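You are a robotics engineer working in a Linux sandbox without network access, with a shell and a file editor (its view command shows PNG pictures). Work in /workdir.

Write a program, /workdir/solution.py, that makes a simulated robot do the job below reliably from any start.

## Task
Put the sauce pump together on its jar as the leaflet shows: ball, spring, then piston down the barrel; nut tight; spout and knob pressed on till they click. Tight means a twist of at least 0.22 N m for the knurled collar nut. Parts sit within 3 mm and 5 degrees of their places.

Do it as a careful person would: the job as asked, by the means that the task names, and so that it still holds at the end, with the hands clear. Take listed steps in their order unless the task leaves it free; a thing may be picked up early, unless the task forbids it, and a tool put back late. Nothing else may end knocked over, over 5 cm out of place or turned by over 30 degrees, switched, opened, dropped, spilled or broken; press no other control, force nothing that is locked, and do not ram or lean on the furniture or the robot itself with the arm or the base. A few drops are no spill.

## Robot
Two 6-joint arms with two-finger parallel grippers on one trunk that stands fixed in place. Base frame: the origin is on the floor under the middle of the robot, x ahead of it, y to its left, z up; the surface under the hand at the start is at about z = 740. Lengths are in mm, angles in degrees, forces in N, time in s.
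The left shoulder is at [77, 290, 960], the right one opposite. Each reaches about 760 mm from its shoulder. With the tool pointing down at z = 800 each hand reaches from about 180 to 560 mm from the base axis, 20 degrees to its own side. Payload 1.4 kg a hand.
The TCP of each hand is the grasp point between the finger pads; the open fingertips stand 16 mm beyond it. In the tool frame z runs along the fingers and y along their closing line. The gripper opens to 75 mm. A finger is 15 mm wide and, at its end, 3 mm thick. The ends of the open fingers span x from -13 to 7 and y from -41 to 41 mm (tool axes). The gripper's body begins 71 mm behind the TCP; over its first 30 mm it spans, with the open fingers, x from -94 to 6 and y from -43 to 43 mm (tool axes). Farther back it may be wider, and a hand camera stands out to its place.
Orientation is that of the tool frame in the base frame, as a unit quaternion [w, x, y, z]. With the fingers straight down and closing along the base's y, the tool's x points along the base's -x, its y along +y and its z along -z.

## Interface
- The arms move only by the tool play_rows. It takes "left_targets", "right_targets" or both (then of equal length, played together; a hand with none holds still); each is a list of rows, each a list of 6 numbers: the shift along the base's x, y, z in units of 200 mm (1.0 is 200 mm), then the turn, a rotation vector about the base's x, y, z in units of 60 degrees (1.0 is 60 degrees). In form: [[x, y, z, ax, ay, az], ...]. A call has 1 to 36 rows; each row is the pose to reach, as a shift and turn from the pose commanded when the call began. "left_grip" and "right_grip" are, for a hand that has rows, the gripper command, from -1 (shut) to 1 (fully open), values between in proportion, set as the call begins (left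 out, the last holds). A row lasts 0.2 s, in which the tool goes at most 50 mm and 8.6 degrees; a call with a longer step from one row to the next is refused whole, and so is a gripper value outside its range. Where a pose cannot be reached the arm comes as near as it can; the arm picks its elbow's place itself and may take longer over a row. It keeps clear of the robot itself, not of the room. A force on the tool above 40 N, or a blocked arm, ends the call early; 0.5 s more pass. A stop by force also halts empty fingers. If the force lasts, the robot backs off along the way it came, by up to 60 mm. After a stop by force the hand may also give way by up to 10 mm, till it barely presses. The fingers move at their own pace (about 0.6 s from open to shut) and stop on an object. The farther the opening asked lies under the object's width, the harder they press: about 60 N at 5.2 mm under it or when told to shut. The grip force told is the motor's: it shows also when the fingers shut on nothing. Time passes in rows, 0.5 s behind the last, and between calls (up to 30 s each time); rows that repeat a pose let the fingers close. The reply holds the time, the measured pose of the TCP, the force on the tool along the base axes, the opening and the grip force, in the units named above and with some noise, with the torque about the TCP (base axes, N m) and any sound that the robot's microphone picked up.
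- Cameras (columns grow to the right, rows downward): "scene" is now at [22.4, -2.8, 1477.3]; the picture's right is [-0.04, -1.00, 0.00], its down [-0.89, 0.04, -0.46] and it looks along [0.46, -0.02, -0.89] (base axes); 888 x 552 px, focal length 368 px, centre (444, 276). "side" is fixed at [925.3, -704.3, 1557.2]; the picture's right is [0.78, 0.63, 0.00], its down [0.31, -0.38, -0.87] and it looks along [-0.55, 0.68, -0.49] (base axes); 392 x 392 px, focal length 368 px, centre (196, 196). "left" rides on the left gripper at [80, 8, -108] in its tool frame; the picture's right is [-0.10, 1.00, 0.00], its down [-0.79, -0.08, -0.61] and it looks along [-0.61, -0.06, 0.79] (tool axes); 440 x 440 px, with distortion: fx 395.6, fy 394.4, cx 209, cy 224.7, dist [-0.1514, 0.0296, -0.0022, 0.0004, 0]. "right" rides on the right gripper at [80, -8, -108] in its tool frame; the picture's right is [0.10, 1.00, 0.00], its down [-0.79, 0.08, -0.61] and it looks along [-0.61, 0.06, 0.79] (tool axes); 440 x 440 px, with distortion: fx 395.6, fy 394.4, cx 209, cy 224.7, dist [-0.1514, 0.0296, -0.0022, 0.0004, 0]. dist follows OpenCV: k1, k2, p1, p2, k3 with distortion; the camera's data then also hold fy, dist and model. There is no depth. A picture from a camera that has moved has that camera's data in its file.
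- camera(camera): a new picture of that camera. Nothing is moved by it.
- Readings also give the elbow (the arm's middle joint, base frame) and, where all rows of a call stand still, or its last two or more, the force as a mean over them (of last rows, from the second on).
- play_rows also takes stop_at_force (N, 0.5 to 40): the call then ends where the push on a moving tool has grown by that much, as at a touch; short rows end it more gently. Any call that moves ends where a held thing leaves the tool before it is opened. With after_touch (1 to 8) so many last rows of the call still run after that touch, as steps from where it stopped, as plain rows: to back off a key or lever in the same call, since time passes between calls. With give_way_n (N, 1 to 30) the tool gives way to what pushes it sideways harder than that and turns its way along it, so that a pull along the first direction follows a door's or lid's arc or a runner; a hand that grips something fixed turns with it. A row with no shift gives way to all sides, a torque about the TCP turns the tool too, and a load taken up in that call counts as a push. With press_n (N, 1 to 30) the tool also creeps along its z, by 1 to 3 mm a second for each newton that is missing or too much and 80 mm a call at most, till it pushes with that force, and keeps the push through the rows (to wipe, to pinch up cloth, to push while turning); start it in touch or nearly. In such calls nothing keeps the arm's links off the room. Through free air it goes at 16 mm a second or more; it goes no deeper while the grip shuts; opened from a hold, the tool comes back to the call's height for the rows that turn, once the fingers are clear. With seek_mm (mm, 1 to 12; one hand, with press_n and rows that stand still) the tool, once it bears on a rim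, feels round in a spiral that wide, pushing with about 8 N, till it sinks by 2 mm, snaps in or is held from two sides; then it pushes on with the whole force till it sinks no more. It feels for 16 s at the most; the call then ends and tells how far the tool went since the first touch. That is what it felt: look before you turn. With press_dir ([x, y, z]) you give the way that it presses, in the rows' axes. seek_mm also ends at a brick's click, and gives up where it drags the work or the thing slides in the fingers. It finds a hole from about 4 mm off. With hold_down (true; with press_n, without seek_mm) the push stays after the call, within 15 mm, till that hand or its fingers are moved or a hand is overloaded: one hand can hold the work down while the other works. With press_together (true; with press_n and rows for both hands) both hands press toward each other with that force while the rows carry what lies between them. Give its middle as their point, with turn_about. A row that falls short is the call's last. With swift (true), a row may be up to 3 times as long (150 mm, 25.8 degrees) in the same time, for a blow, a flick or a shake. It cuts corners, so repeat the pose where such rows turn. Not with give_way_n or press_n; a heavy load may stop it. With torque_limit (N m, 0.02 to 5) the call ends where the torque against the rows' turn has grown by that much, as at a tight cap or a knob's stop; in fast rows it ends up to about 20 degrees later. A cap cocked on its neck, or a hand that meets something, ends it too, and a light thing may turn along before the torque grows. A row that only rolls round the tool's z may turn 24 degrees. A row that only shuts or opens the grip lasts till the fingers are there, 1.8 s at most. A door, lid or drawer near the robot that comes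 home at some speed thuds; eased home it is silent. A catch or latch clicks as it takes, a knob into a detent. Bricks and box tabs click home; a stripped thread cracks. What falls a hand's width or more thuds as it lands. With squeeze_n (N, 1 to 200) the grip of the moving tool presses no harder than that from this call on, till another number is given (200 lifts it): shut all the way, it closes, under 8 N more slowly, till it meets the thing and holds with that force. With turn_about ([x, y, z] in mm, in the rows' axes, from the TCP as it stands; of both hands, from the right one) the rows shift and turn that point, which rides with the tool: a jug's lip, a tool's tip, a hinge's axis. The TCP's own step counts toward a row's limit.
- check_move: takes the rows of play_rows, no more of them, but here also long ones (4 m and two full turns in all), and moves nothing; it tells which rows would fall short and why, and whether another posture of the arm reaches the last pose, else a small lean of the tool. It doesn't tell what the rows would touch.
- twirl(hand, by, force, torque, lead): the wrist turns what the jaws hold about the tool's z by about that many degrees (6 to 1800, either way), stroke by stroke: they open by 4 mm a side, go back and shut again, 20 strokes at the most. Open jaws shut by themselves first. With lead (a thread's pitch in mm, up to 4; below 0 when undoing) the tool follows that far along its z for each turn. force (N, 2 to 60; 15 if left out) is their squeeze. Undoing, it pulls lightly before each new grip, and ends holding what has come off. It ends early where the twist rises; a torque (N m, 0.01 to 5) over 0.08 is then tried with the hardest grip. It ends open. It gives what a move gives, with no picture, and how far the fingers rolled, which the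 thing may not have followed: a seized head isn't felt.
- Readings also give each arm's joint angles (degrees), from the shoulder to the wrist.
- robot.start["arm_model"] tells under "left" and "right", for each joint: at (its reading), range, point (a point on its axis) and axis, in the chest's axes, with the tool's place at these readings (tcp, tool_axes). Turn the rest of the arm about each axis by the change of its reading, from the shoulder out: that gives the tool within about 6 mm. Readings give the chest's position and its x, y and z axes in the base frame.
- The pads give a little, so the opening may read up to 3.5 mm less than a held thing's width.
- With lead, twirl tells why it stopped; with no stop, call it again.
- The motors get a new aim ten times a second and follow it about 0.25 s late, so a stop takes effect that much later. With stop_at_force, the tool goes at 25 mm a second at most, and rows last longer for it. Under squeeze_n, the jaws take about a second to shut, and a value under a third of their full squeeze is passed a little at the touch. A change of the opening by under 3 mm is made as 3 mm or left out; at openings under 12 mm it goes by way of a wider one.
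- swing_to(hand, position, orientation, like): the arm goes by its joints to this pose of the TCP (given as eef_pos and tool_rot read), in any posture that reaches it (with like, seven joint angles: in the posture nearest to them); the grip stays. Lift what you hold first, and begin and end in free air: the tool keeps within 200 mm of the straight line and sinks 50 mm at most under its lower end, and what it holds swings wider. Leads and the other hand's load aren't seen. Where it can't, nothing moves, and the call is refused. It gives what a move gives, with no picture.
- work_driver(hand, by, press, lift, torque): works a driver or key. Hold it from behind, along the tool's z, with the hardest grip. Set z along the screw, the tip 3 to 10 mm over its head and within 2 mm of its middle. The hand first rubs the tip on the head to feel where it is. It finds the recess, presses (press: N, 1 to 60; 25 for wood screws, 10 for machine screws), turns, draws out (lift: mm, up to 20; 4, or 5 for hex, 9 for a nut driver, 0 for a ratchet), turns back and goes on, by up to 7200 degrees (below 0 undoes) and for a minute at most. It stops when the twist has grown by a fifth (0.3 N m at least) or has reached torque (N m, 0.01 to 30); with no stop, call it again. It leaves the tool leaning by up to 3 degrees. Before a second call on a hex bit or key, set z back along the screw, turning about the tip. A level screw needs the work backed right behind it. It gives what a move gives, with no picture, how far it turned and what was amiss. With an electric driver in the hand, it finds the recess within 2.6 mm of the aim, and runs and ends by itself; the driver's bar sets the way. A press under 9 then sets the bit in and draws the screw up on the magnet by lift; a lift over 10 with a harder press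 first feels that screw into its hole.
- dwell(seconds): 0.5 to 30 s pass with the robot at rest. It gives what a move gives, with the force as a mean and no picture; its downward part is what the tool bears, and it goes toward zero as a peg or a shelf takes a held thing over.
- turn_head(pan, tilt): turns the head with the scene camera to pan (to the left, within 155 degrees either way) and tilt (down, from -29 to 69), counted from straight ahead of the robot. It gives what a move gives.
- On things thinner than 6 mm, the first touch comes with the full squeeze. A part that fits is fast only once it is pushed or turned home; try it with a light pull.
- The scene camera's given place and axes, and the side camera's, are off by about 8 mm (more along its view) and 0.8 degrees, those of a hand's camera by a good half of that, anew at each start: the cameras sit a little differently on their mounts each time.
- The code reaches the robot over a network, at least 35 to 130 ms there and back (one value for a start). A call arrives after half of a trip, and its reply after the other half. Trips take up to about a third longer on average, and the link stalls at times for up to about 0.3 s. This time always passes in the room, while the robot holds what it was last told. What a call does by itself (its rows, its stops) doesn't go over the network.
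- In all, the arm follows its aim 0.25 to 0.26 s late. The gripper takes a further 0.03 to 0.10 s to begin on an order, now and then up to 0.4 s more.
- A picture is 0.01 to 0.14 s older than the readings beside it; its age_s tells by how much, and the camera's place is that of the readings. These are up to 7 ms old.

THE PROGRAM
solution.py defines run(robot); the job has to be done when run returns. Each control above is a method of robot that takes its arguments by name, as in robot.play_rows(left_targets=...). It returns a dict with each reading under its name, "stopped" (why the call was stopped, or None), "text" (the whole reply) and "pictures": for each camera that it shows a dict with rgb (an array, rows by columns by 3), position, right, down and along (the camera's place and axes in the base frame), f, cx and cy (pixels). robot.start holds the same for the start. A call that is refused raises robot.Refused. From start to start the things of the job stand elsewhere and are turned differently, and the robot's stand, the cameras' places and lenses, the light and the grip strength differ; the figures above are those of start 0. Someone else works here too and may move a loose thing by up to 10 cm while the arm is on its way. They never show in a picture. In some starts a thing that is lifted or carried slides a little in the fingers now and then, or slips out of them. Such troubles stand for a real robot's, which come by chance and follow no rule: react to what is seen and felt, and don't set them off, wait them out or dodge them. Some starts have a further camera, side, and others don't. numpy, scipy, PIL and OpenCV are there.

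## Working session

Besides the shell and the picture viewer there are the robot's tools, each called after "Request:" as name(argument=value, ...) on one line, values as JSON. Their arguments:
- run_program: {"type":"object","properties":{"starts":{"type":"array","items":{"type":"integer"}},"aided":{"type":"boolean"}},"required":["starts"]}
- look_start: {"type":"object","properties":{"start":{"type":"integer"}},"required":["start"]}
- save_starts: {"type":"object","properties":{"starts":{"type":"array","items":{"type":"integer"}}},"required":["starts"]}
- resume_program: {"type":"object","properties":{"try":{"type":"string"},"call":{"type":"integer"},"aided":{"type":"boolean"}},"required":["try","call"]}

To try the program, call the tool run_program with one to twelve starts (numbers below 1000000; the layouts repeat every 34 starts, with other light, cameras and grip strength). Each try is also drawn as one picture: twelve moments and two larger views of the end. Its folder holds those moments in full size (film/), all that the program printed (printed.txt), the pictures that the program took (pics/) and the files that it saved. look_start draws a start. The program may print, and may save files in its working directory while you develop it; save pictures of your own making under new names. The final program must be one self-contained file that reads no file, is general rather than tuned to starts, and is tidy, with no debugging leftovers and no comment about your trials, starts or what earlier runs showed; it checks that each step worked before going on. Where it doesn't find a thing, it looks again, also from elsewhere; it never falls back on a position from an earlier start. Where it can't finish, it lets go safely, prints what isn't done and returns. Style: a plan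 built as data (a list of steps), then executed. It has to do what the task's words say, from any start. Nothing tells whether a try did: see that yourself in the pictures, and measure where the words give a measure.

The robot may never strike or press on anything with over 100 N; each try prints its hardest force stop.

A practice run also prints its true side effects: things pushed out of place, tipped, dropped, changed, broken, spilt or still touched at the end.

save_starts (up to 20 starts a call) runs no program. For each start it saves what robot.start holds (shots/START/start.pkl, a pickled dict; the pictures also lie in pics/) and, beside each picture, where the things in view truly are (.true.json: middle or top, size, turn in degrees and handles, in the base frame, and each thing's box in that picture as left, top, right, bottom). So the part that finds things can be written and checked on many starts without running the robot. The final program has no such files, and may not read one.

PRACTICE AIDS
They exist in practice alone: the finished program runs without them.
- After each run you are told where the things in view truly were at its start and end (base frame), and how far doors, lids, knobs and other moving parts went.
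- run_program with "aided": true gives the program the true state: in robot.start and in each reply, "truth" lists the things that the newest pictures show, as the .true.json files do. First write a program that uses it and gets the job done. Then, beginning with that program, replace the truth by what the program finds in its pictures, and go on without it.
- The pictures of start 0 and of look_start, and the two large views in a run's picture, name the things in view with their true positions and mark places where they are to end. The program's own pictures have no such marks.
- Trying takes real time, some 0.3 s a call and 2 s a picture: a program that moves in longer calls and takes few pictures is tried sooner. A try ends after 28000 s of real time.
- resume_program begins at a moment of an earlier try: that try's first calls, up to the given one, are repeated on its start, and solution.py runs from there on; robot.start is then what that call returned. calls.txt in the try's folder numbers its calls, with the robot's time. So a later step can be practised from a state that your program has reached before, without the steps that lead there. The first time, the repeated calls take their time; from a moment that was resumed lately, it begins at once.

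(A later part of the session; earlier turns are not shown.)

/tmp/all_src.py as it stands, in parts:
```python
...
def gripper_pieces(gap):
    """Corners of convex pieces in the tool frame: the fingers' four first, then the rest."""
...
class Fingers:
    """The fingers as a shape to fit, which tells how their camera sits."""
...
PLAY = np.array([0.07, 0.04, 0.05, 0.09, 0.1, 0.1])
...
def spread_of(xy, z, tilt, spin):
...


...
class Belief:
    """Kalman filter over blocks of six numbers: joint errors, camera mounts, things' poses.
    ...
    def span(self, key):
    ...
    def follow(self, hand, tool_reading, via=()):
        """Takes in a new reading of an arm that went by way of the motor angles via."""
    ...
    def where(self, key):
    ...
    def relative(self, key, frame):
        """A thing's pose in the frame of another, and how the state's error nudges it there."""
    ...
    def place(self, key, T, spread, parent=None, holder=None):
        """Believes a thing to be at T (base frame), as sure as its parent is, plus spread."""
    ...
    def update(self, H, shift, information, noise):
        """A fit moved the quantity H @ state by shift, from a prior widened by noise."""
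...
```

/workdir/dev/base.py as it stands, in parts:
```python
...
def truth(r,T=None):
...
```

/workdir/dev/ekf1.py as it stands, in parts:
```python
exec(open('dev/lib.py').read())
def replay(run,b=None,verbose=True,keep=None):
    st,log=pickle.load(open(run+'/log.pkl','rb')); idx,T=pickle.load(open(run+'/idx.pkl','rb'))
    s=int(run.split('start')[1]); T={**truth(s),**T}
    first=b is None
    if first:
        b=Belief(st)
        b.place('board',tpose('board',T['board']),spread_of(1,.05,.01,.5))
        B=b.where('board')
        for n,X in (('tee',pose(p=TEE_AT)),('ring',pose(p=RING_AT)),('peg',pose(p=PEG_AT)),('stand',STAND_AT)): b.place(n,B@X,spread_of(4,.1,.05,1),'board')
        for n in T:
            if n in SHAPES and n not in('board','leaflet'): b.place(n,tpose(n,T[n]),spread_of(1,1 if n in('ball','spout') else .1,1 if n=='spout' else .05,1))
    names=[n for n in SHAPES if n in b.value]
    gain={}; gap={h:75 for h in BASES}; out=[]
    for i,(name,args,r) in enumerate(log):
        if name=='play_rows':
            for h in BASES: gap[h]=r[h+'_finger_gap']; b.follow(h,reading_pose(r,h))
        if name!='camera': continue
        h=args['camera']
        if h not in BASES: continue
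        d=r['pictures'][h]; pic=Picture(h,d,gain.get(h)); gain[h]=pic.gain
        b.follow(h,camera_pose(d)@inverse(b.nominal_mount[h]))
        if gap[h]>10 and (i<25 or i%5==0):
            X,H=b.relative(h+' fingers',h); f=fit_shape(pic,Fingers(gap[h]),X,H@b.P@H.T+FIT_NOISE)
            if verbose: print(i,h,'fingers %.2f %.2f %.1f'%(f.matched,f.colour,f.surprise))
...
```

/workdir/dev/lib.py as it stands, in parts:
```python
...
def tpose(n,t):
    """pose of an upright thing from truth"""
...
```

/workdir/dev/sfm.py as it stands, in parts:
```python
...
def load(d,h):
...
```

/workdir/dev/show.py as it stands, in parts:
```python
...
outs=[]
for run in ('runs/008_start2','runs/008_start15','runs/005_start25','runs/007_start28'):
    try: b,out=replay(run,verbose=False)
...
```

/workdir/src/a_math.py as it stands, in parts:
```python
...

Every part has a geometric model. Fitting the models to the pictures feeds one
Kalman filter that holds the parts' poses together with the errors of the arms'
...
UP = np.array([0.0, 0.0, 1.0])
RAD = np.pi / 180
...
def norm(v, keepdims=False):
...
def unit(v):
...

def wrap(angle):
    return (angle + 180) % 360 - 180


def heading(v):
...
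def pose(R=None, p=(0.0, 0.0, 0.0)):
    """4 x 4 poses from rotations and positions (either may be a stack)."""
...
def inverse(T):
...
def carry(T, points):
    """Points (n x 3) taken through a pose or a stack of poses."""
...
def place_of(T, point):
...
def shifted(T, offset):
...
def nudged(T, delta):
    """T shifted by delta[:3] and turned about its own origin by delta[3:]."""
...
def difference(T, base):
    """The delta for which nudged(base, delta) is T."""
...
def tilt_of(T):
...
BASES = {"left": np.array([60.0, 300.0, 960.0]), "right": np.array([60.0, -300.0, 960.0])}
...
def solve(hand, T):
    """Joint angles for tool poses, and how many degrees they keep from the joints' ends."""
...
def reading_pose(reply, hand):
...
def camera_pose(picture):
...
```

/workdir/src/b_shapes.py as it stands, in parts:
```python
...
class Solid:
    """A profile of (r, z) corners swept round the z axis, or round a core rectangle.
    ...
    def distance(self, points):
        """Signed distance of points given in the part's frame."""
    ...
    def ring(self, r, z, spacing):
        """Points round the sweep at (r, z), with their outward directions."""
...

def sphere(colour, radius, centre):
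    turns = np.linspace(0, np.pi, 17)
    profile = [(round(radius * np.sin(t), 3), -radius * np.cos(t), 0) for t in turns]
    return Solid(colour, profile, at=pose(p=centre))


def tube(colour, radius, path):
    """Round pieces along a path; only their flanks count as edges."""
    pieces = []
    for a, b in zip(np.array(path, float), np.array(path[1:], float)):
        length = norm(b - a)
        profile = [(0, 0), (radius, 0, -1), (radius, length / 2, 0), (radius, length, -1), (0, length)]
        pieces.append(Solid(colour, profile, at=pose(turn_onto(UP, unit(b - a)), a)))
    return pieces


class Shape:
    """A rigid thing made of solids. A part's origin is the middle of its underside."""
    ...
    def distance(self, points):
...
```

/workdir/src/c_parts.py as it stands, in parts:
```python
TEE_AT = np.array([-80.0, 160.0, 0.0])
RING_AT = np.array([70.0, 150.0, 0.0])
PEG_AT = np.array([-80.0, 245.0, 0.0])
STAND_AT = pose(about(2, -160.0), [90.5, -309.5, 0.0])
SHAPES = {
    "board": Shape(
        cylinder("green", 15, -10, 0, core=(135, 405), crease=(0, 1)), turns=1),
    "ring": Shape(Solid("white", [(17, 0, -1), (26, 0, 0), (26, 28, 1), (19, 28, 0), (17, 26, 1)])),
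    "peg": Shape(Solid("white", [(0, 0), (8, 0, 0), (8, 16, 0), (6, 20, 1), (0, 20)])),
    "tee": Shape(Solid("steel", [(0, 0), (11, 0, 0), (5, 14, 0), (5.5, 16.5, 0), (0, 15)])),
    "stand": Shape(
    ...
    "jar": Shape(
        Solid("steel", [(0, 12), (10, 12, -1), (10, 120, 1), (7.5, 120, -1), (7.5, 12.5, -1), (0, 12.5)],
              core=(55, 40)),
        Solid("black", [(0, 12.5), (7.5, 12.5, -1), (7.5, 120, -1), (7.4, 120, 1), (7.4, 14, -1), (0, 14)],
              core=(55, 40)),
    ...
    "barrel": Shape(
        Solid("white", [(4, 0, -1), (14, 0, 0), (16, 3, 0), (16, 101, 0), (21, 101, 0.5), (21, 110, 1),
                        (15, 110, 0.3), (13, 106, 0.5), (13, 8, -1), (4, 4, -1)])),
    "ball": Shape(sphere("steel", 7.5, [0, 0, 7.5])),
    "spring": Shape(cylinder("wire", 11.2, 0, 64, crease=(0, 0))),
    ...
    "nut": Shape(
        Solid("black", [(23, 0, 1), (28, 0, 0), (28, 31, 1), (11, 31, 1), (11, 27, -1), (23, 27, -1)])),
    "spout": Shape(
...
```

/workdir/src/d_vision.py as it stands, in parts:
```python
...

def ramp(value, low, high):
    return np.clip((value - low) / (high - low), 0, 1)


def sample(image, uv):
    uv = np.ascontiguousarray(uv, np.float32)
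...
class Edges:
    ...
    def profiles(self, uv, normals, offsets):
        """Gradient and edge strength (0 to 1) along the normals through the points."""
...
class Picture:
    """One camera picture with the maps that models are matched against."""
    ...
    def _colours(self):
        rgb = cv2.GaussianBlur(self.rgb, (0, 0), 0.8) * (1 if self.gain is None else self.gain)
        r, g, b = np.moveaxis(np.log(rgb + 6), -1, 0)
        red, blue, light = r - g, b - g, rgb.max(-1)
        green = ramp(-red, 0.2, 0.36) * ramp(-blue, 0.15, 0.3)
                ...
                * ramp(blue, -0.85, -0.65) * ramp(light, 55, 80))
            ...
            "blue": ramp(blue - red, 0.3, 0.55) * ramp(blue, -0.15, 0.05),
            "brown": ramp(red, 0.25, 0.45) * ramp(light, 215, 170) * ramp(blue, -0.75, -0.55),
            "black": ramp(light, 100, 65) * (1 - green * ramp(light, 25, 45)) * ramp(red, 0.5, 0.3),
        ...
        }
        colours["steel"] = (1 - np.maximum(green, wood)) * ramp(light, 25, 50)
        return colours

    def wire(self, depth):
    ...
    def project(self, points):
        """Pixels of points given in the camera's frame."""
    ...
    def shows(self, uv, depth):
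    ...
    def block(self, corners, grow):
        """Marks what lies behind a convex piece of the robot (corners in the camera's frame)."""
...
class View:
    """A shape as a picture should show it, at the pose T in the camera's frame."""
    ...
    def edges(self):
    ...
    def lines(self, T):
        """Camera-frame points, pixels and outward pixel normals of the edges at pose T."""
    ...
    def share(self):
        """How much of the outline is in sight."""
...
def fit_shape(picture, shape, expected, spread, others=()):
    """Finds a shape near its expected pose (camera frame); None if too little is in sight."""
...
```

View /workdir/v/a.png

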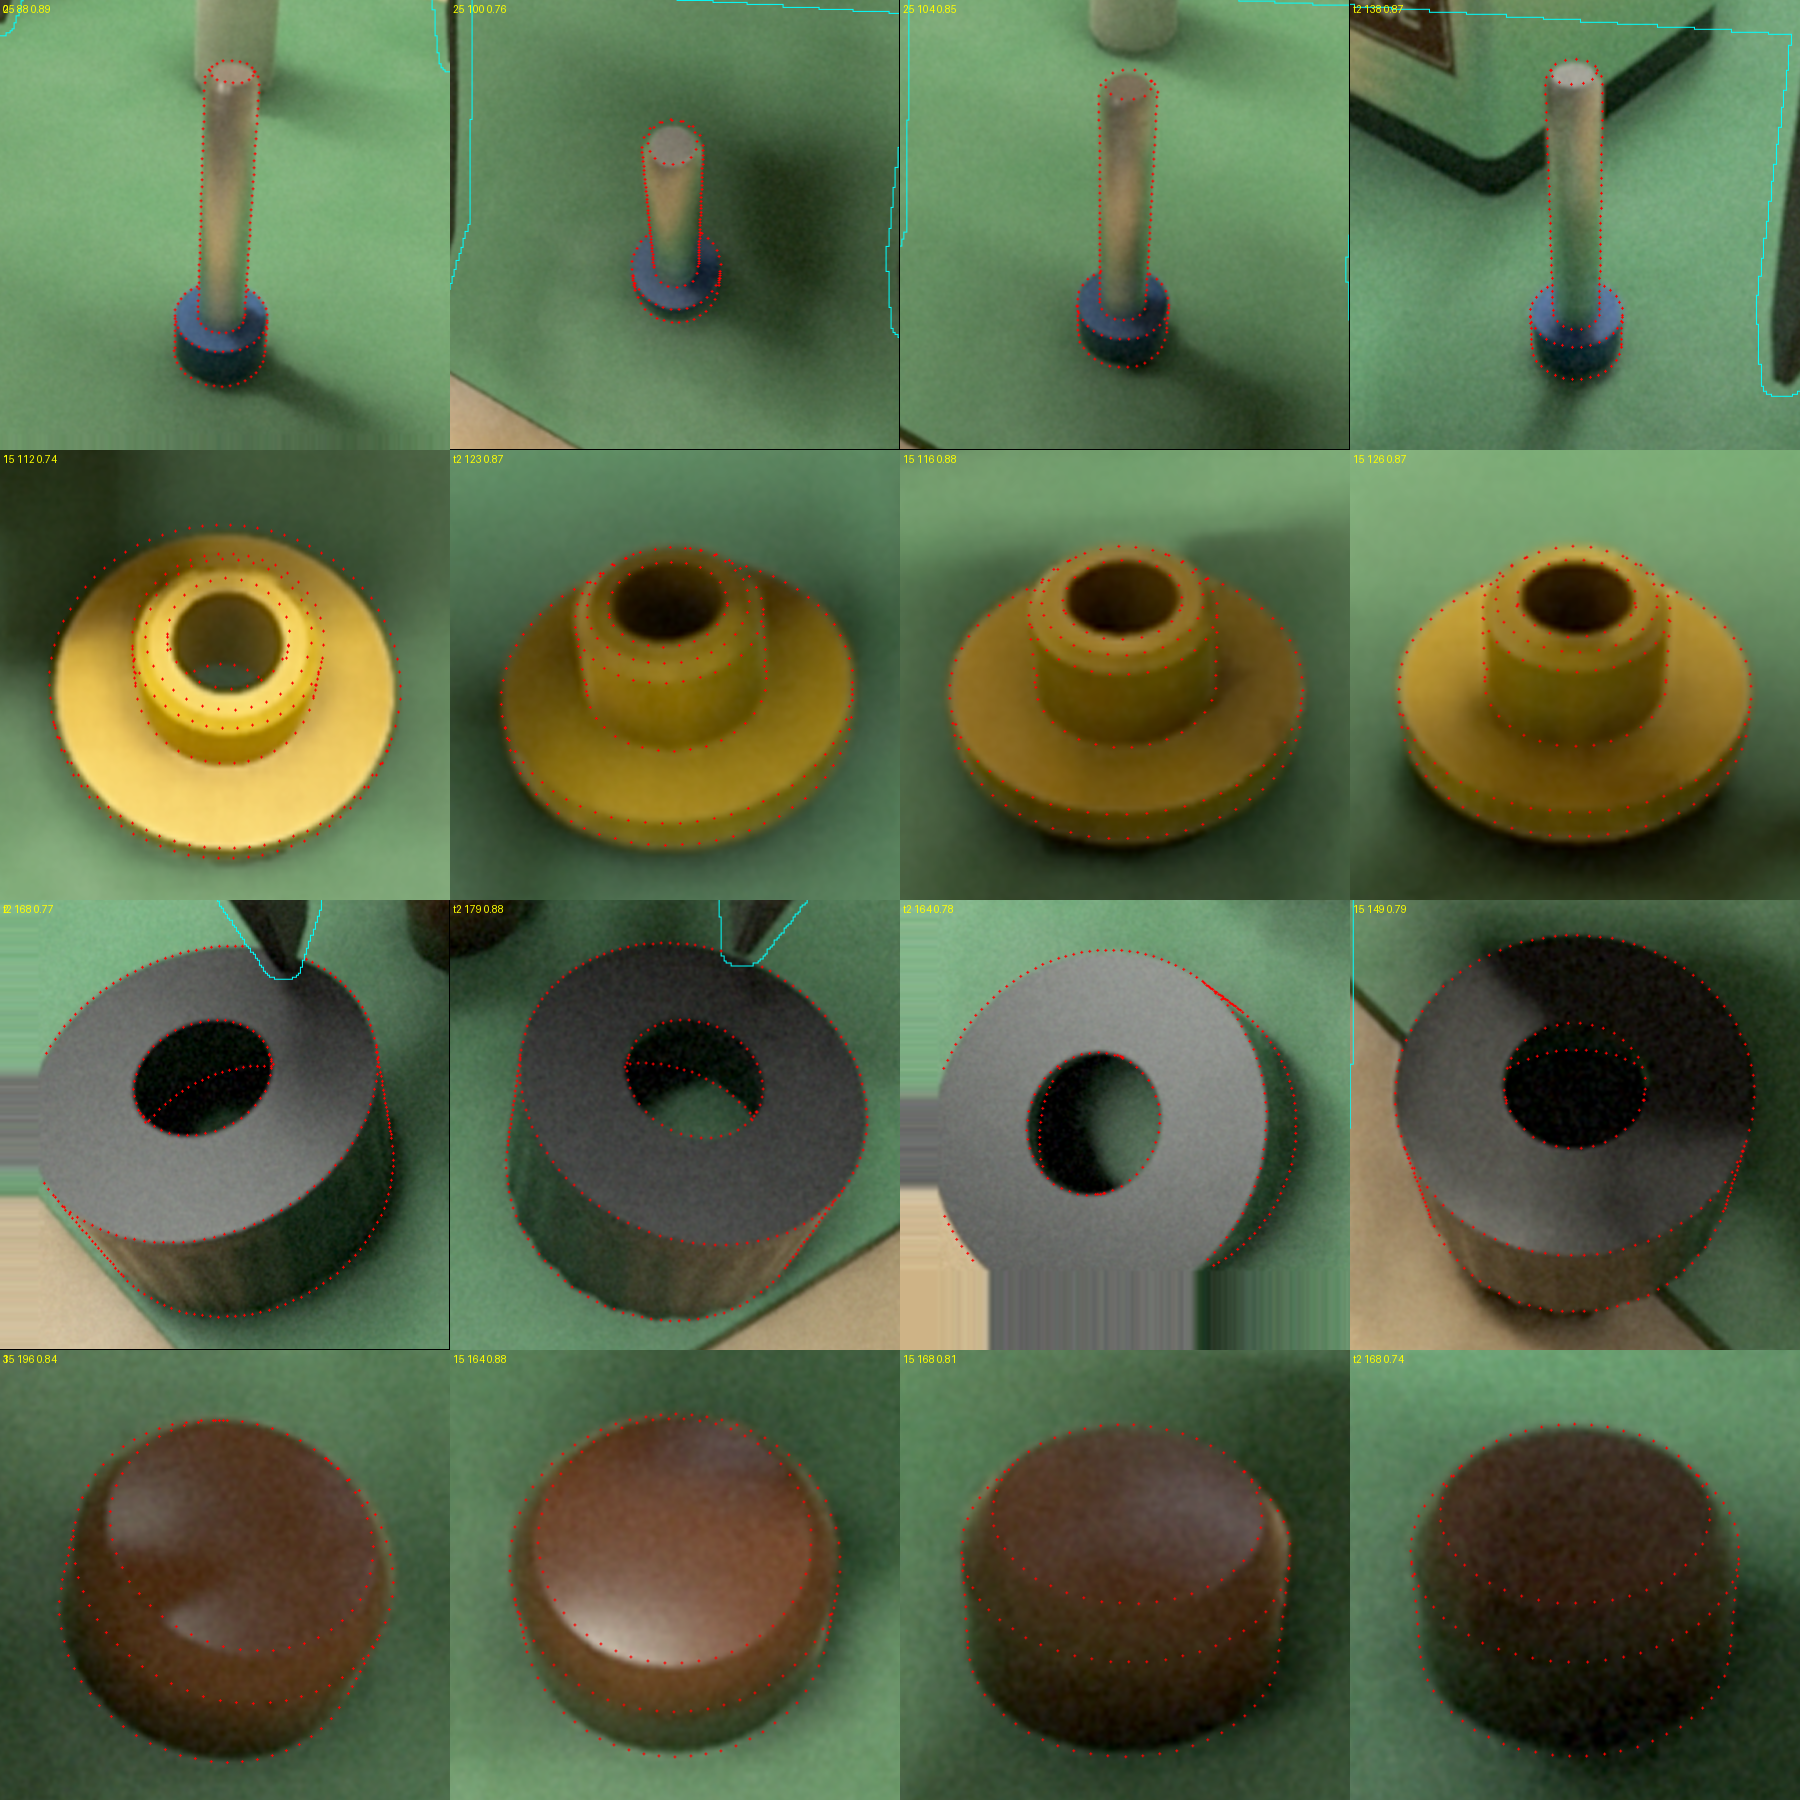

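View /workdir/v/b.png

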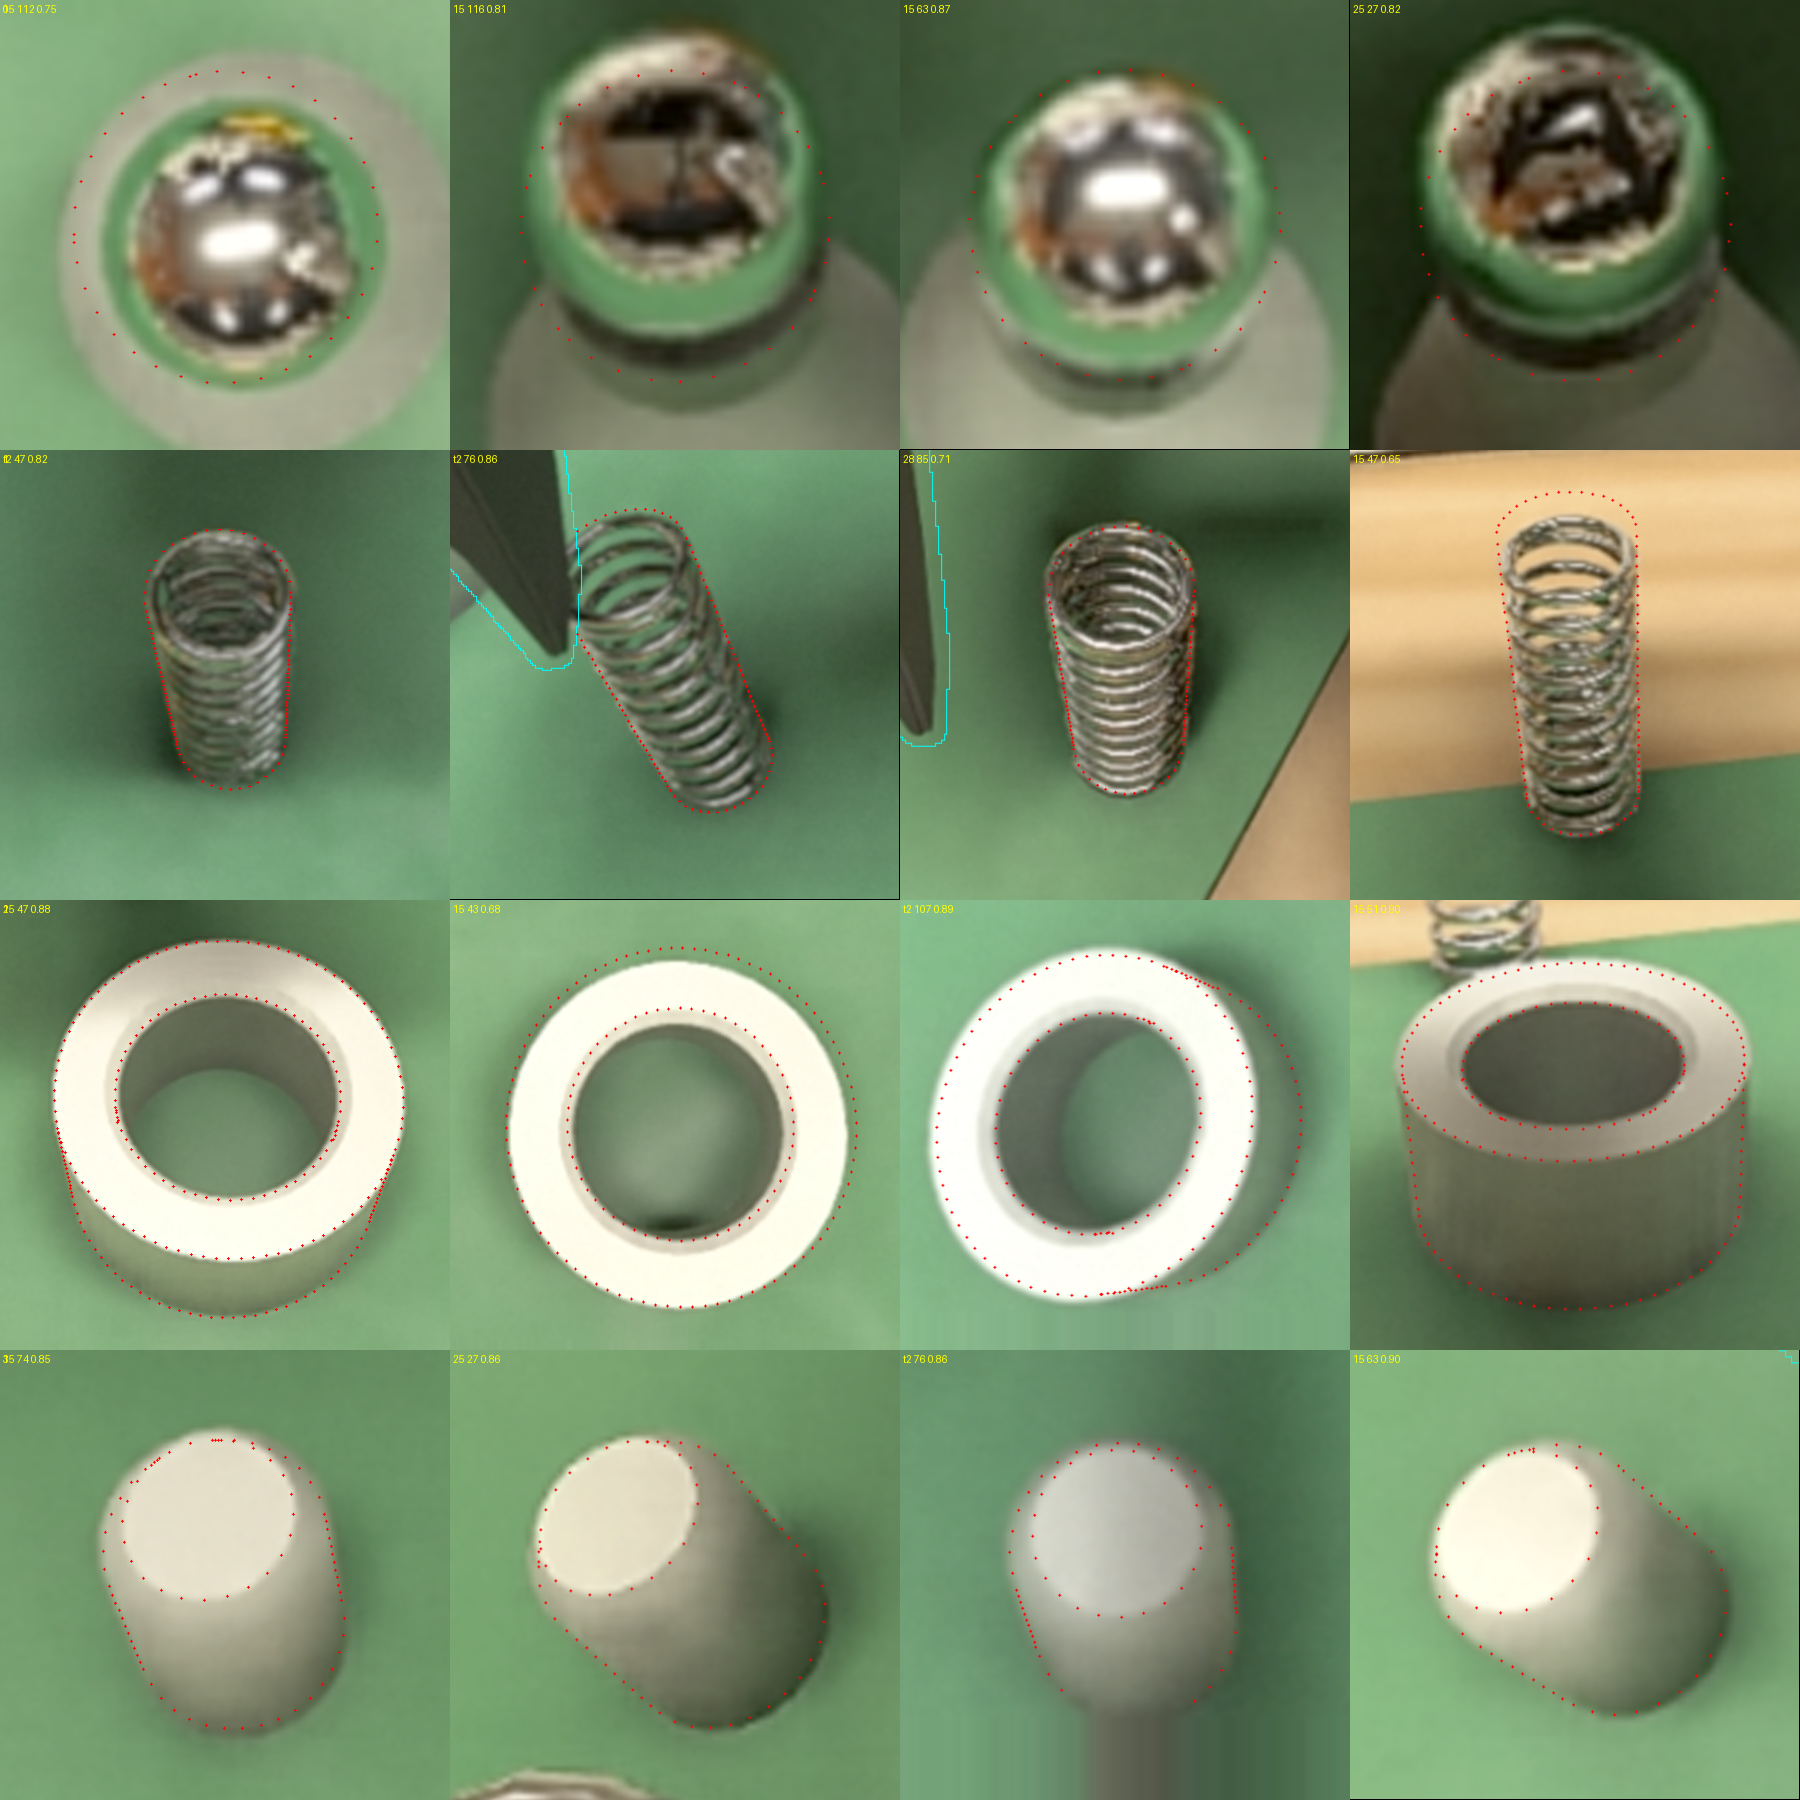

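```bash
cd /workdir && python3 - <<'E'
s=open('src/b_shapes.py').read()
a=s.index("def sphere("); b=s.index("def tube(")
s=s[:a]+'''class MirrorBall(Solid):
    """Its clearest edge is the line at which it stops mirroring the board."""

    def __init__(self, radius):
        turns = np.linspace(0, np.pi, 17)
        super().__init__("mirror", [(round(radius * np.sin(t), 3), -radius * np.cos(t), 0) for t in turns],
                         at=pose(p=[0, 0, radius]))
        self.size = radius

    def outline(self, eye, spacing):
        rim = super().outline(eye, spacing)
        rim[:, 9] *= 0.4
        to_eye = unit(eye - self.middle)
        horizon = unit(self.ring(1.0, -0.12, 0.17)[0])
        normals = unit(horizon + to_eye)
        along = unit(np.roll(normals, -1, 0) - np.roll(normals, 1, 0))
        weight = ramp(normals @ to_eye, 0.35, 0.55)
        line = np.c_[self.middle + self.size * normals, along, normals - UP, weight, 0 * weight]
        return np.vstack([rim, line[weight > 0]])


'''+s[b:]
open('src/b_shapes.py','w').write(s)
s=open('src/d_vision.py').read()
s=s.replace('''def ramp(value, low, high):
    return np.clip((value - low) / (high - low), 0, 1)


''','')
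s=s.replace('''        colours["steel"] = (1 - np.maximum(green, wood)) * ramp(light, 25, 50)
''','''        colours["steel"] = (1 - np.maximum(green, wood)) * ramp(light, 25, 50)
        colours["mirror"] = 1 - green
''')
s=s.replace('"brown": ramp(red, 0.25, 0.45) * ramp(light, 215, 170) * ramp(blue, -0.75, -0.55),','"brown": ramp(red, 0.1, 0.35) * ramp(light, 190, 140) * ramp(blue, -1.3, -1.0) * (1 - wood),')
open('src/d_vision.py','w').write(s)
s=open('src/a_math.py').read()
s=s.replace('''def wrap(angle):''','''def ramp(value, low, high):
    return np.clip((value - low) / (high - low), 0, 1)


def wrap(angle):''')
open('src/a_math.py','w').write(s)
s=open('src/c_parts.py').read()
s=s.replace('Shape(sphere("steel", 7.5, [0, 0, 7.5]))','Shape(MirrorBall(7.5))')
s=s.replace('''(10, 120, 1), (7.5, 120, -1), (7.5, 12.5, -1), (0, 12.5)]''','''(10, 120, 1), (6.1, 120, -1), (6.1, 12.5, -1), (0, 12.5)]''')
s=s.replace('''[(0, 12.5), (7.5, 12.5, -1), (7.5, 120, -1), (7.4, 120, 1), (7.4, 14, -1), (0, 14)]''','''[(0, 12.5), (6.1, 12.5, -1), (6.1, 120, -1), (6, 120, 1), (6, 14, -1), (0, 14)]''')
s=s.replace('''(21, 101, 0.5), (21, 110, 1),
                        (15, 110, 0.3), (13, 106, 0.5),''','''(21, 101, 0.5), (21, 108.5, 0.7), (19.5, 110, 0.3),
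                        (14.5, 110, 0.5), (13, 108.5, 0.7),''')
s=s.replace('[(0, 0), (11, 0, 0), (5, 14, 0), (5.5, 16.5, 0), (0, 15)]','[(0, 0), (11, 0, 0), (6, 12, 0.3), (6, 17, 0.3), (0, 17)]')
s=s.replace('"tee": Shape(Solid("steel"','"tee": Shape(Solid("white"')
s=s.replace('(11, 27, -1), (23, 27, -1)','(11, 27, -1), (23, 27, -1)')
s=s.replace('TEE_AT = np.array([-80.0, 160.0','TEE_AT = np.array([-79.0, 160.5')
open('src/c_parts.py','w').write(s)
E
cat > dev/bundle.py <<'E'
exec(open('dev/lib.py').read())
import copy
RUNS=sys.argv[1:] or ['runs/008_start2','runs/008_start15','runs/005_start25','runs/007_start28']
FIX={'tee':pose(p=TEE_AT),'ring':pose(p=RING_AT),'peg':pose(p=PEG_AT),'stand':STAND_AT}
R_=[]
for run in RUNS:
    st,log=pickle.load(open(run+'/log.pkl','rb')); idx,T=pickle.load(open(run+'/idx.pkl','rb'))
    s=int(run.split('start')[1]); T={**T,**truth(s)}
    b=Belief(st)
    b.place('board',tpose('board',T['board']),spread_of(.5,.02,.01,.4)); B=b.where('board')
    for n,X in FIX.items(): b.place(n,B@X,spread_of(3,.02,.02,1),'board')
    for n in T:
        if n in SHAPES and n not in('board','leaflet'): b.place(n,tpose(n,T[n]),spread_of(1.5 if n=='spout' else .4,.6 if n in('ball','spout') else .02,1 if n=='spout' else .02,.4))
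    pics=[]; gain={}; gap={h:75 for h in BASES}
    for i,(name,args,r) in enumerate(log):
        if name=='play_rows':
            for h in BASES: gap[h]=r[h+'_finger_gap']; b.follow(h,reading_pose(r,h))
        if name!='camera' or args['camera'] not in BASES: continue
        h=args['camera']; d=r['pictures'][h]
        b.follow(h,camera_pose(d)@inverse(b.nominal_mount[h]))
        if '008' in run and (2<i<11 or 13<i<23): continue
        pics.append(dict(i=i,h=h,d=d,gap=gap[h],links=b.links[h].copy(),play=np.zeros(6)))
    R_.append(dict(run=run,b=b,P0=b.P.copy(),v0=copy.deepcopy(b.value),pics=pics,T=T,gain=gain,names=[n for n in SHAPES if n in b.value]))
# dims
DI={}; nd=0
for n,sh in SHAPES.items():
    for k,so in enumerate(sh.solids): DI[n,k]=nd; nd+=2*len(so.corners)+5
dims=np.zeros(nd); D0={k:(SHAPES[k[0]].solids[k[1]].corners.copy(),SHAPES[k[0]].solids[k[1]].core.copy(),SHAPES[k[0]].solids[k[1]].at.copy()) for k in DI}
def dimJ(n,P):
    """d point / d dims  (len(P),3,nd_local), columns"""
    sh=SHAPES[n]; which=np.argmin([np.abs(so.distance(P)) for so in sh.solids],0); out=[]
    c0=DI[n,0]; nl=sum(2*len(so.corners)+5 for so in sh.solids); J=np.zeros((len(P),3,nl))
    for j,p in enumerate(P):
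        best=None
        for k,so in enumerate(sh.solids):
            q=place_of(so.back,p); e=np.maximum(np.abs(q[:2])-so.core,0)*np.sign(q[:2]); rz=np.array([norm(e),q[2]])
            t=np.clip(((rz-so.corners)*so.sides).sum(1)/np.maximum((so.sides**2).sum(1),1e-9),0,1); d=norm(rz-so.corners-t[:,None]*so.sides)
            d=d+1e-3*(np.where(t<.01,so.crease<0,np.where(t>.99,np.roll(so.crease,-1)<0,0)))
            i=d.argmin()
            if best is None or d[i]<best[0]: best=(d[i],k,i,t[i],unit(np.r_[e,0]),q)
        d,k,i,t,o,q=best; so=sh.solids[k]; c=DI[n,k]-c0; m=len(so.corners); R=so.at[:3,:3]
        if isinstance(so,MirrorBall): continue
        for ii,w in ((i,1-t),((i+1)%m,t)): J[j,:,c+2*ii]+=w*R@o; J[j,:,c+2*ii+1]+=w*R[:,2]
        if so.core.all():
            for a in (0,1): J[j,:,c+2*m+a]=R[:,a]*np.clip(q[a]/so.core[a],-1,1)
        if n in('stand','spout') and k>0: J[j,:,c+2*m+2:c+2*m+5]=np.eye(3)*[1,0,1]
    return J,np.arange(c0,c0+nl)
def setpic(R,p):
    b=R['b']; b.links[p['h']]=p['links']; b.value[p['h'],'play']=p['play']
def measure(R,sig,seq=False):
    b=R['b']; 
    for p in R['pics']:
        setpic(R,p); h=p['h']; pic=Picture(h,p['d'],R['gain'].get(h)); R['gain'][h]=pic.gain; p['m']=[]
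        if seq:
            s=b.span((h,'play')); b.P[s]=0;b.P[:,s]=0;b.P[s,s]=np.diag((2.5*PLAY)**2)
        todo=([h+' fingers'] if p['i']%3==1 or p is R['pics'][0] else [])+['lid','jar','nut','bush','ring','barrel','spout','piston','knob','peg','board','spring','tee','stand','ball']
        blocked=False
        for n in todo:
            fing='fingers' in n
            if not fing and not blocked:
                for c in gripper_pieces(p['gap'])[:6]: pic.block(carry(inverse(b.value[h]),c),3)
                blocked=True
            if n=='barrel' and R['run'].endswith('start2') and p['i']>20: continue
            sh=Fingers(p['gap']) if fing else SHAPES[n]
            X,H=b.relative(n,h); c=place_of(X,sh.middle)
            if n!='board' and not fing and (c[2]<40 or c[2]>330 or norm(c[:2])>c[2]*.75+sh.radius*.5): continue
            others=[] if fing else [(SHAPES[m],b.relative(m,h)[0]) for m in R['names'] if m!=n and m!='board']
            v=View(pic,sh,X,others)
            if len(v.rows)<10 or v.share()<(.3 if n!='board' else .1): continue
            N=spread_of(sig,sig,sig*.3,sig*.3)
            f=fit_shape(pic,sh,X,(H@b.P@H.T if seq else 0)+N,others)
            if f is None or f.matched<(.7 if seq else .6): continue
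            if seq and f.surprise<20 and n not in('tee','stand','ball','spring'): b.update(H,difference(f.T,X),f.information,N)
            v=View(pic,sh,f.T,others); P_,uv,nn=v.lines(f.T); off=np.arange(-4,4.1,.5)
            across,strength=v.edges().profiles(uv,nn,off)
            l,m,r=across[:,:-2],across[:,1:-1],across[:,2:]; peak=(m>l)&(m>=r)
            places=off[1:-1]+.25*(r-l)/np.maximum(2*m-l-r,1e-6)*peak
            odds=peak*strength[:,1:-1]**2*np.exp(-.5*(places/1.8)**2); j=odds.argmax(1); i=np.arange(len(j))
            w=v.rows[:,9]*pic.shows(uv,P_[:,2])*odds[i,j]/(odds[i,j]+.04); ok=w>.1
            w=w*min(1,45/w.sum())/(1.5 if n in('spring','ball') else .55)**2
            pts=v.rows[ok,:3]; Jd,cols=(np.zeros((ok.sum(),3,0)),np.zeros(0,int)) if fing else dimJ(n,pts)
            p['m'].append((n,pts,(uv+places[i,j][:,None]*nn)[ok],nn[ok],w[ok],Jd,cols,dims[cols].copy(),f))
        if seq: p['play']=b.value[h,'play'].copy()
        pic.edges=pic.colours=pic.clear=pic.rgb=None; pic.wires={}; p['pic']=pic
def solve_all(usedims,scale,playk=1.5):
    Ad=np.eye(nd)/(1.5 if usedims else 1e-3)**2; bd=-Ad@dims; back=[]; res={}
    for R in R_:
        b=R['b']; n0=len(b.P); n=n0+6*len(R['pics']); A=np.zeros((n+nd,)*2); g=np.zeros(n+nd)
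        A[:n0,:n0]=np.linalg.inv(R['P0']+1e-8*np.eye(n0))
        x=np.concatenate([b.value[k]-R['v0'][k] if b.value[k].ndim==1 else difference(b.value[k],R['v0'][k]) for k in b.keys])
        for h in BASES: x[b.span((h,'play'))]=0
        g[:n0]=-A[:n0,:n0]@x
        for k,p in enumerate(R['pics']):
            setpic(R,p); h=p['h']; pc=n0+6*k+np.arange(6); A[pc,pc]+=1/(playk*PLAY)**2; g[pc]-=p['play']/(playk*PLAY)**2
            for nme,pts,q,nn,w,Jd,cols,d0,f in p['m']:
                X,H=b.relative(nme,h); P_=carry(X,pts+Jd@(dims[cols]-d0)); r=((p['pic'].project(P_)-q)*nn).sum(1)
                sc=nn*p['pic'].focal/P_[:,2:]; pull=np.c_[sc,-(sc*P_[:,:2]).sum(1)/P_[:,2]]
                J6=np.c_[pull,np.cross(P_-X[:3,3],pull)*RAD]
                Hp=H[:,b.span((h,'play'))].copy(); H[:,b.span((h,'play'))]=0; use=np.flatnonzero(np.abs(H).sum(0))
                J=np.c_[J6@H[:,use],J6@Hp,np.einsum('ij,ijk->ik',pull@X[:3,:3],Jd)]; ii=np.r_[use,pc,n+cols]
                ww=w/(1+(r/scale)**2); A[np.ix_(ii,ii)]+=J.T*ww@J; g[ii]-=J.T*ww@r; res.setdefault(nme,[]).append(r)
        K=np.linalg.solve(A[:n,:n],np.c_[A[:n,n:],g[:n]]); Ad+=A[n:,n:]-A[n:,:n]@K[:,:-1]; bd+=g[n:]-A[n:,:n]@K[:,-1]; back.append(K)
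    dd=np.linalg.solve(Ad,bd); dims[:]+=dd
    for R,K in zip(R_,back):
        b=R['b']; d=(K[:,-1]-K[:,:-1]@dd).reshape(-1,6)
        for key,delta in zip(b.keys,d):
            if key[1]!='play': v=b.value[key]; b.value[key]=v+delta if v.ndim==1 else nudged(v,delta)
        for p,delta in zip(R['pics'],d[len(b.keys):]): p['play']=p['play']+delta
    return res,np.sqrt(np.diag(np.linalg.inv(Ad)))
def apply_dims():
    for n,sh in list(SHAPES.items()):
        L=[]
        for k,so in enumerate(sh.solids):
            if isinstance(so,MirrorBall): L.append(so); continue
            c,core,at=D0[n,k]; m=len(c); d=dims[DI[n,k]:DI[n,k]+2*m+5]; c2=c+d[:2*m].reshape(-1,2); c2[c[:,0]==0,0]=0
            for i in np.flatnonzero(c[:,0]==0):
                for j in ((i+1)%m,i-1):
                    if c[j,1]==c[i,1]: c2[i,1]=c2[j,1]
            L.append(Solid(so.colour,np.c_[c2,so.crease].tolist(),core+d[2*m:2*m+2],shifted(at,d[2*m+2:])))
        SHAPES[n]=Shape(*L,turns=sh.turns)
t=time.time()
for it,(sig,usedims) in enumerate(((1.2,0),(2,1),(1,1),(.7,1))):
    for R in R_: measure(R,sig,seq=it==0)
    for sc in (4,2,1,.7) if it<2 else (1,.7,.7): res,sd=solve_all(usedims,sc)
    apply_dims()
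    print(it,'%.0fs'%(time.time()-t),{n[:6]:(len(r),round(float(np.median(np.abs(np.concatenate(r)))),2)) for n,r in res.items()},flush=True)
for R in R_:
    b=R['b']; print(R['run'])
    for h in BASES: print(' ',h,[b.value[h,k] for k in('offset','flex')],'play std',np.std([p['play'] for p in R['pics'] if p['h']==h] or [[0]],0))
    B=b.where('board'); print(' ',{n:(inverse(B)@b.where(n))[:3,3].round(1).tolist() for n in [*FIX,'ball','spout']},[heading((inverse(B)@b.where(n))[:3,0]).round(1) for n in('stand','spout')],tilt_of(b.where('spout')).round(1))
    print(' ',{n:difference(b.where(n),tpose(n,R['T'][n]))[:2].round(1).tolist() for n in R['names'] if n in R['T']})
for (n,k),c in DI.items():
    so=SHAPES[n].solids[k]
    if n in('leaflet','ball'): continue
    m=len(so.corners); s=sd[c:c+2*m].reshape(-1,2)
    print(n,k,' '.join('(%.1f%s,%.1f%s)'%(r,'?'*int(a>.4),z,'?'*int(b_>.4)) for (r,z),(a,b_) in zip(so.corners,s)),so.core if so.core.any() else '',so.at[:3,3] if k and n in('spout','stand') else '')
E
python3 dev/bundle.py
```

```text
0 100s {'left f': (31, 0.19), 'board': (68, 0.15), 'spring': (17, 0.91), 'ball': (28, 1.43), 'right ': (21, 0.15), 'jar': (27, 0.55), 'piston': (25, 0.34), 'tee': (23, 1.13), 'peg': (20, 0.39), 'ring': (20, 0.75), 'lid': (12, 0.58), 'bush': (14, 0.46), 'knob': (30, 0.55), 'nut': (18, 0.35), 'spout': (23, 0.98), 'stand': (18, 1.13), 'barrel': (14, 0.66)}
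1 185s {'left f': (32, 0.19), 'board': (70, 0.12), 'spring': (21, 0.62), 'tee': (25, 0.29), 'ball': (28, 1.61), 'right ': (21, 0.16), 'jar': (27, 0.36), 'piston': (25, 0.22), 'peg': (20, 0.27), 'ring': (20, 0.16), 'lid': (14, 0.42), 'bush': (15, 0.27), 'knob': (31, 0.26), 'nut': (18, 0.23), 'stand': (23, 0.36), 'spout': (23, 0.36), 'barrel': (16, 0.37)}
2 255s {'left f': (32, 0.19), 'board': (71, 0.13), 'spring': (22, 0.59), 'tee': (24, 0.26), 'ball': (28, 1.5), 'right ': (21, 0.16), 'jar': (27, 0.35), 'piston': (24, 0.23), 'peg': (20, 0.22), 'ring': (20, 0.15), 'lid': (14, 0.38), 'bush': (15, 0.27), 'knob': (31, 0.25), 'nut': (18, 0.23), 'stand': (26, 0.3), 'spout': (23, 0.34), 'barrel': (16, 0.39)}
3 326s {'left f': (32, 0.19), 'board': (70, 0.12), 'spring': (22, 0.58), 'tee': (26, 0.28), 'ball': (28, 1.22), 'right ': (21, 0.16), 'jar': (27, 0.34), 'piston': (25, 0.23), 'peg': (20, 0.22), 'ring': (20, 0.15), 'lid': (14, 0.33), 'bush': (14, 0.28), 'knob': (31, 0.25), 'nut': (18, 0.22), 'stand': (25, 0.29), 'spout': (23, 0.33), 'barrel': (16, 0.36)}
runs/008_start2
  left [array([-1.36, -1.13,  0.02, -0.61,  2.24, -2.82]), array([0.  , 0.08, 0.03, 0.81, 0.9 , 0.  ])] play std [0.1  0.03 0.06 0.11 0.17 0.11]
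  right [array([-0.97,  2.51, -2.61,  4.38, -1.04, -0.48]), array([ 0.  , -0.09,  0.04,  0.35,  0.82, -0.  ])] play std [0.21 0.07 0.12 0.11 0.34 0.16]
  {'tee': [-79.8, 161.2, 0.0], 'ring': [70.3, 151.5, -0.0], 'peg': [-79.8, 246.3, 0.0], 'stand': [89.6, -310.5, 0.0], 'ball': [-80.7, 159.6, 12.3], 'spout': [88.8, -310.6, 10.2]} [np.float64(-159.9), np.float64(-159.9)] 1.7
  {'board': [0.2, -0.8], 'jar': [-0.4, 1.0], 'lid': [1.8, -0.4], 'barrel': [0.0, 0.0], 'ball': [0.6, -0.3], 'spring': [1.8, 0.2], 'piston': [-0.6, 0.1], 'bush': [0.9, -0.2], 'nut': [-3.2, 1.1], 'spout': [-4.2, -2.3], 'knob': [-3.2, 0.2]}
runs/008_start15
  left [array([-0.7 ,  3.29, -2.8 ,  3.27,  1.9 ,  1.11]), array([ 0.  , -0.2 ,  0.16,  0.29,  0.61,  0.  ])] play std [0.38 0.12 0.12 0.34 0.5  0.21]
  right [array([-0.28, -0.89,  0.37, -0.08, -0.2 , -1.05]), array([ 0.  ,  0.04,  0.06,  0.62,  0.84, -0.  ])] play std [0.08 0.03 0.06 0.08 0.14 0.07]
  {'tee': [-79.3, 160.2, -0.0], 'ring': [70.5, 150.4, -0.0], 'peg': [-79.2, 245.5, -0.0], 'stand': [90.3, -310.8, -0.0], 'ball': [-78.7, 159.8, 14.1], 'spout': [89.6, -311.1, 10.0]} [np.float64(-159.9), np.float64(-160.0)] 1.8
  {'board': [-2.0, 0.2], 'jar': [-2.2, -0.3], 'lid': [-3.7, 4.7], 'barrel': [-2.8, -1.7], 'ball': [-1.8, -0.4], 'spring': [-1.5, 0.3], 'piston': [-1.2, -0.2], 'bush': [-1.9, -0.3], 'nut': [-0.2, 0.4], 'spout': [-1.2, -0.9], 'knob': [-0.9, -0.5]}
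runs/005_start25
  left [array([-1.54,  0.48, -0.98,  0.87,  3.66, -0.89]), array([ 0.  , -0.  ,  0.06,  0.17,  1.03,  0.  ])] play std [0.07 0.06 0.08 0.18 0.16 0.07]
  right [array([-0.39, -0.52, -0.18,  0.73, -0.09, -2.36]), array([ 0.  ,  0.04,  0.03,  0.36,  0.75, -0.  ])] play std [0.06 0.03 0.04 0.12 0.1  0.12]
  {'tee': [-79.9, 160.5, 0.0], 'ring': [70.4, 150.1, -0.0], 'peg': [-79.9, 245.7, 0.0], 'stand': [90.0, -310.8, 0.0], 'ball': [-80.6, 160.1, 11.9], 'spout': [89.7, -310.7, 10.3]} [np.float64(-160.0), np.float64(-160.1)] 0.7
  {'board': [0.1, 0.7], 'jar': [-0.5, 0.7], 'lid': [0.3, 1.5], 'barrel': [-1.0, -0.4], 'ball': [-0.8, 0.9], 'spring': [-0.3, 0.8], 'piston': [-1.0, 0.0], 'bush': [0.6, -0.4], 'nut': [-1.2, -0.2], 'spout': [-0.7, -1.0], 'knob': [-0.7, -0.2]}
runs/007_start28
  left [array([-1.17, -3.83,  2.42, -3.68,  0.16, -0.53]), array([0.  , 0.16, 0.01, 0.69, 1.51, 0.  ])] play std [0.08 0.05 0.1  0.13 0.17 0.09]
  right [array([0., 0., 0., 0., 0., 0.]), array([0.  , 0.04, 0.04, 0.5 , 0.8 , 0.  ])] play std [0.]
  {'tee': [-79.0, 160.5, -0.0], 'ring': [70.4, 151.4, 0.0], 'peg': [-80.0, 245.0, -0.0], 'stand': [90.5, -309.5, 0.0], 'ball': [-81.4, 161.1, 15.0], 'spout': [91.4, -307.7, 10.0]} [np.float64(-160.0), np.float64(-159.7)] 0.0
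  {'board': [0.6, -1.5], 'jar': [1.3, -0.5], 'lid': [0.0, 0.0], 'barrel': [1.3, -0.6], 'ball': [0.0, 0.0], 'spring': [0.6, 0.8], 'piston': [-0.2, -0.3], 'bush': [0.6, -0.2], 'nut': [0.0, 0.0], 'spout': [0.0, 0.0], 'knob': [0.0, 0.0]}
board 0 (0.0?,-9.1?) (15.3,-9.1) (15.4,0.3) (0.0?,0.3?) [134.86 405.41] 
ring 0 (14.1?,0.2?) (26.9,0.3) (27.1,28.5) (18.6,28.3) (17.0,26.4)  
peg 0 (0.0?,-0.0?) (8.1,-0.0) (7.9,17.8) (6.1,22.1) (0.0?,22.1?)  
tee 0 (0.0?,0.3?) (11.9,0.3) (7.2,13.0) (7.0,19.3) (0.0?,19.3?)  
stand 0 (0.0?,0.8?) (15.9,0.8) (13.2?,10.4?) (5.5?,10.0?) (5.5?,24.0?) (0.0?,24.0?)  
stand 1 (0.0?,0.2?) (1.3,0.2?) (1.2,24.9?) (0.0?,24.9?) [ 2.65 10.7 ] [60.02  0.    1.11]
jar 0 (0.0?,12.2?) (8.1,12.2?) (7.9,120.5) (6.1?,120.0?) (6.1?,12.5?) (0.0?,12.5?) [57.09 42.08] 
jar 1 (0.0?,12.5?) (6.1?,12.5?) (6.1?,120.0?) (5.8,120.4) (2.8,14.1?) (0.0?,14.1?) [55.47 40.41] 
jar 2 (0.0?,-0.4?) (7.8,-0.4) (8.0,16.2) (0.0?,16.2?) [56.93 41.89] 
lid 0 (0.0?,8.9?) (8.2,8.9) (8.6,13.0) (0.0?,13.0?) [57.84 43.07] 
lid 1 (0.0?,0.0?) (6.0?,0.0?) (6.0?,8.0?) (0.0?,8.0?) [55. 40.] 
lid 2 (15.2?,11.1?) (21.9,13.3) (20.8,32.9) (17.3,33.1)  
barrel 0 (4.0?,0.0?) (12.3?,1.7?) (16.1,5.5) (16.0,100.3) (21.0,101.3) (21.0,110.3) (20.5,111.2) (13.8,111.4) (13.7,111.3) (12.3?,8.0?) (4.0?,4.0?)  
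spring 0 (0.0?,1.8?) (12.0,1.8) (11.6,63.8) (0.0?,63.8?)  
piston 0 (0.0?,1.8?) (11.4,1.8) (11.8,14.7) (0.0?,14.7?)  
piston 1 (0.0?,14.8?) (5.8,14.8) (6.0,84.8) (4.5,87.9) (0.0?,87.9?)  
bush 0 (6.2?,1.1?) (13.5?,-0.2?) (12.0?,7.0?) (19.5,4.9) (20.6,11.2) (10.5,11.4) (10.5,22.8) (9.1,24.5) (6.2,24.3)  
nut 0 (24.0?,0.7?) (27.6,1.0) (28.0,31.9) (11.1,32.0) (10.8,27.0?) (23.0?,27.0?)  
spout 0 (6.0?,0.0?) (12.9,2.5) (13.0,29.0) (5.2,30.3) (4.1,38.9) (0.0?,38.9?) (0.0?,14.0?) (6.0?,14.0?)  
spout 1 (0.0?,1.1?) (5.1,1.1?) (5.1,32.8?) (5.1,63.2?) (0.0?,63.2?)  [15.63  0.   22.05]
spout 2 (0.0?,-0.1?) (5.1,-0.1?) (5.2,6.6?) (5.0,12.2?) (0.0?,12.2?)  [76.65  0.   21.31]
spout 3 (0.0?,-0.1?) (5.2,-0.1?) (5.2,7.3?) (5.3,14.7?) (0.0?,14.7?)  [87.03  0.   13.88]
knob 0 (5.0?,0.0?) (17.7,0.6) (17.9,14.5) (15.0,19.8) (0.0?,19.8?) (0.0?,10.0?) (5.0?,10.0?)  
```

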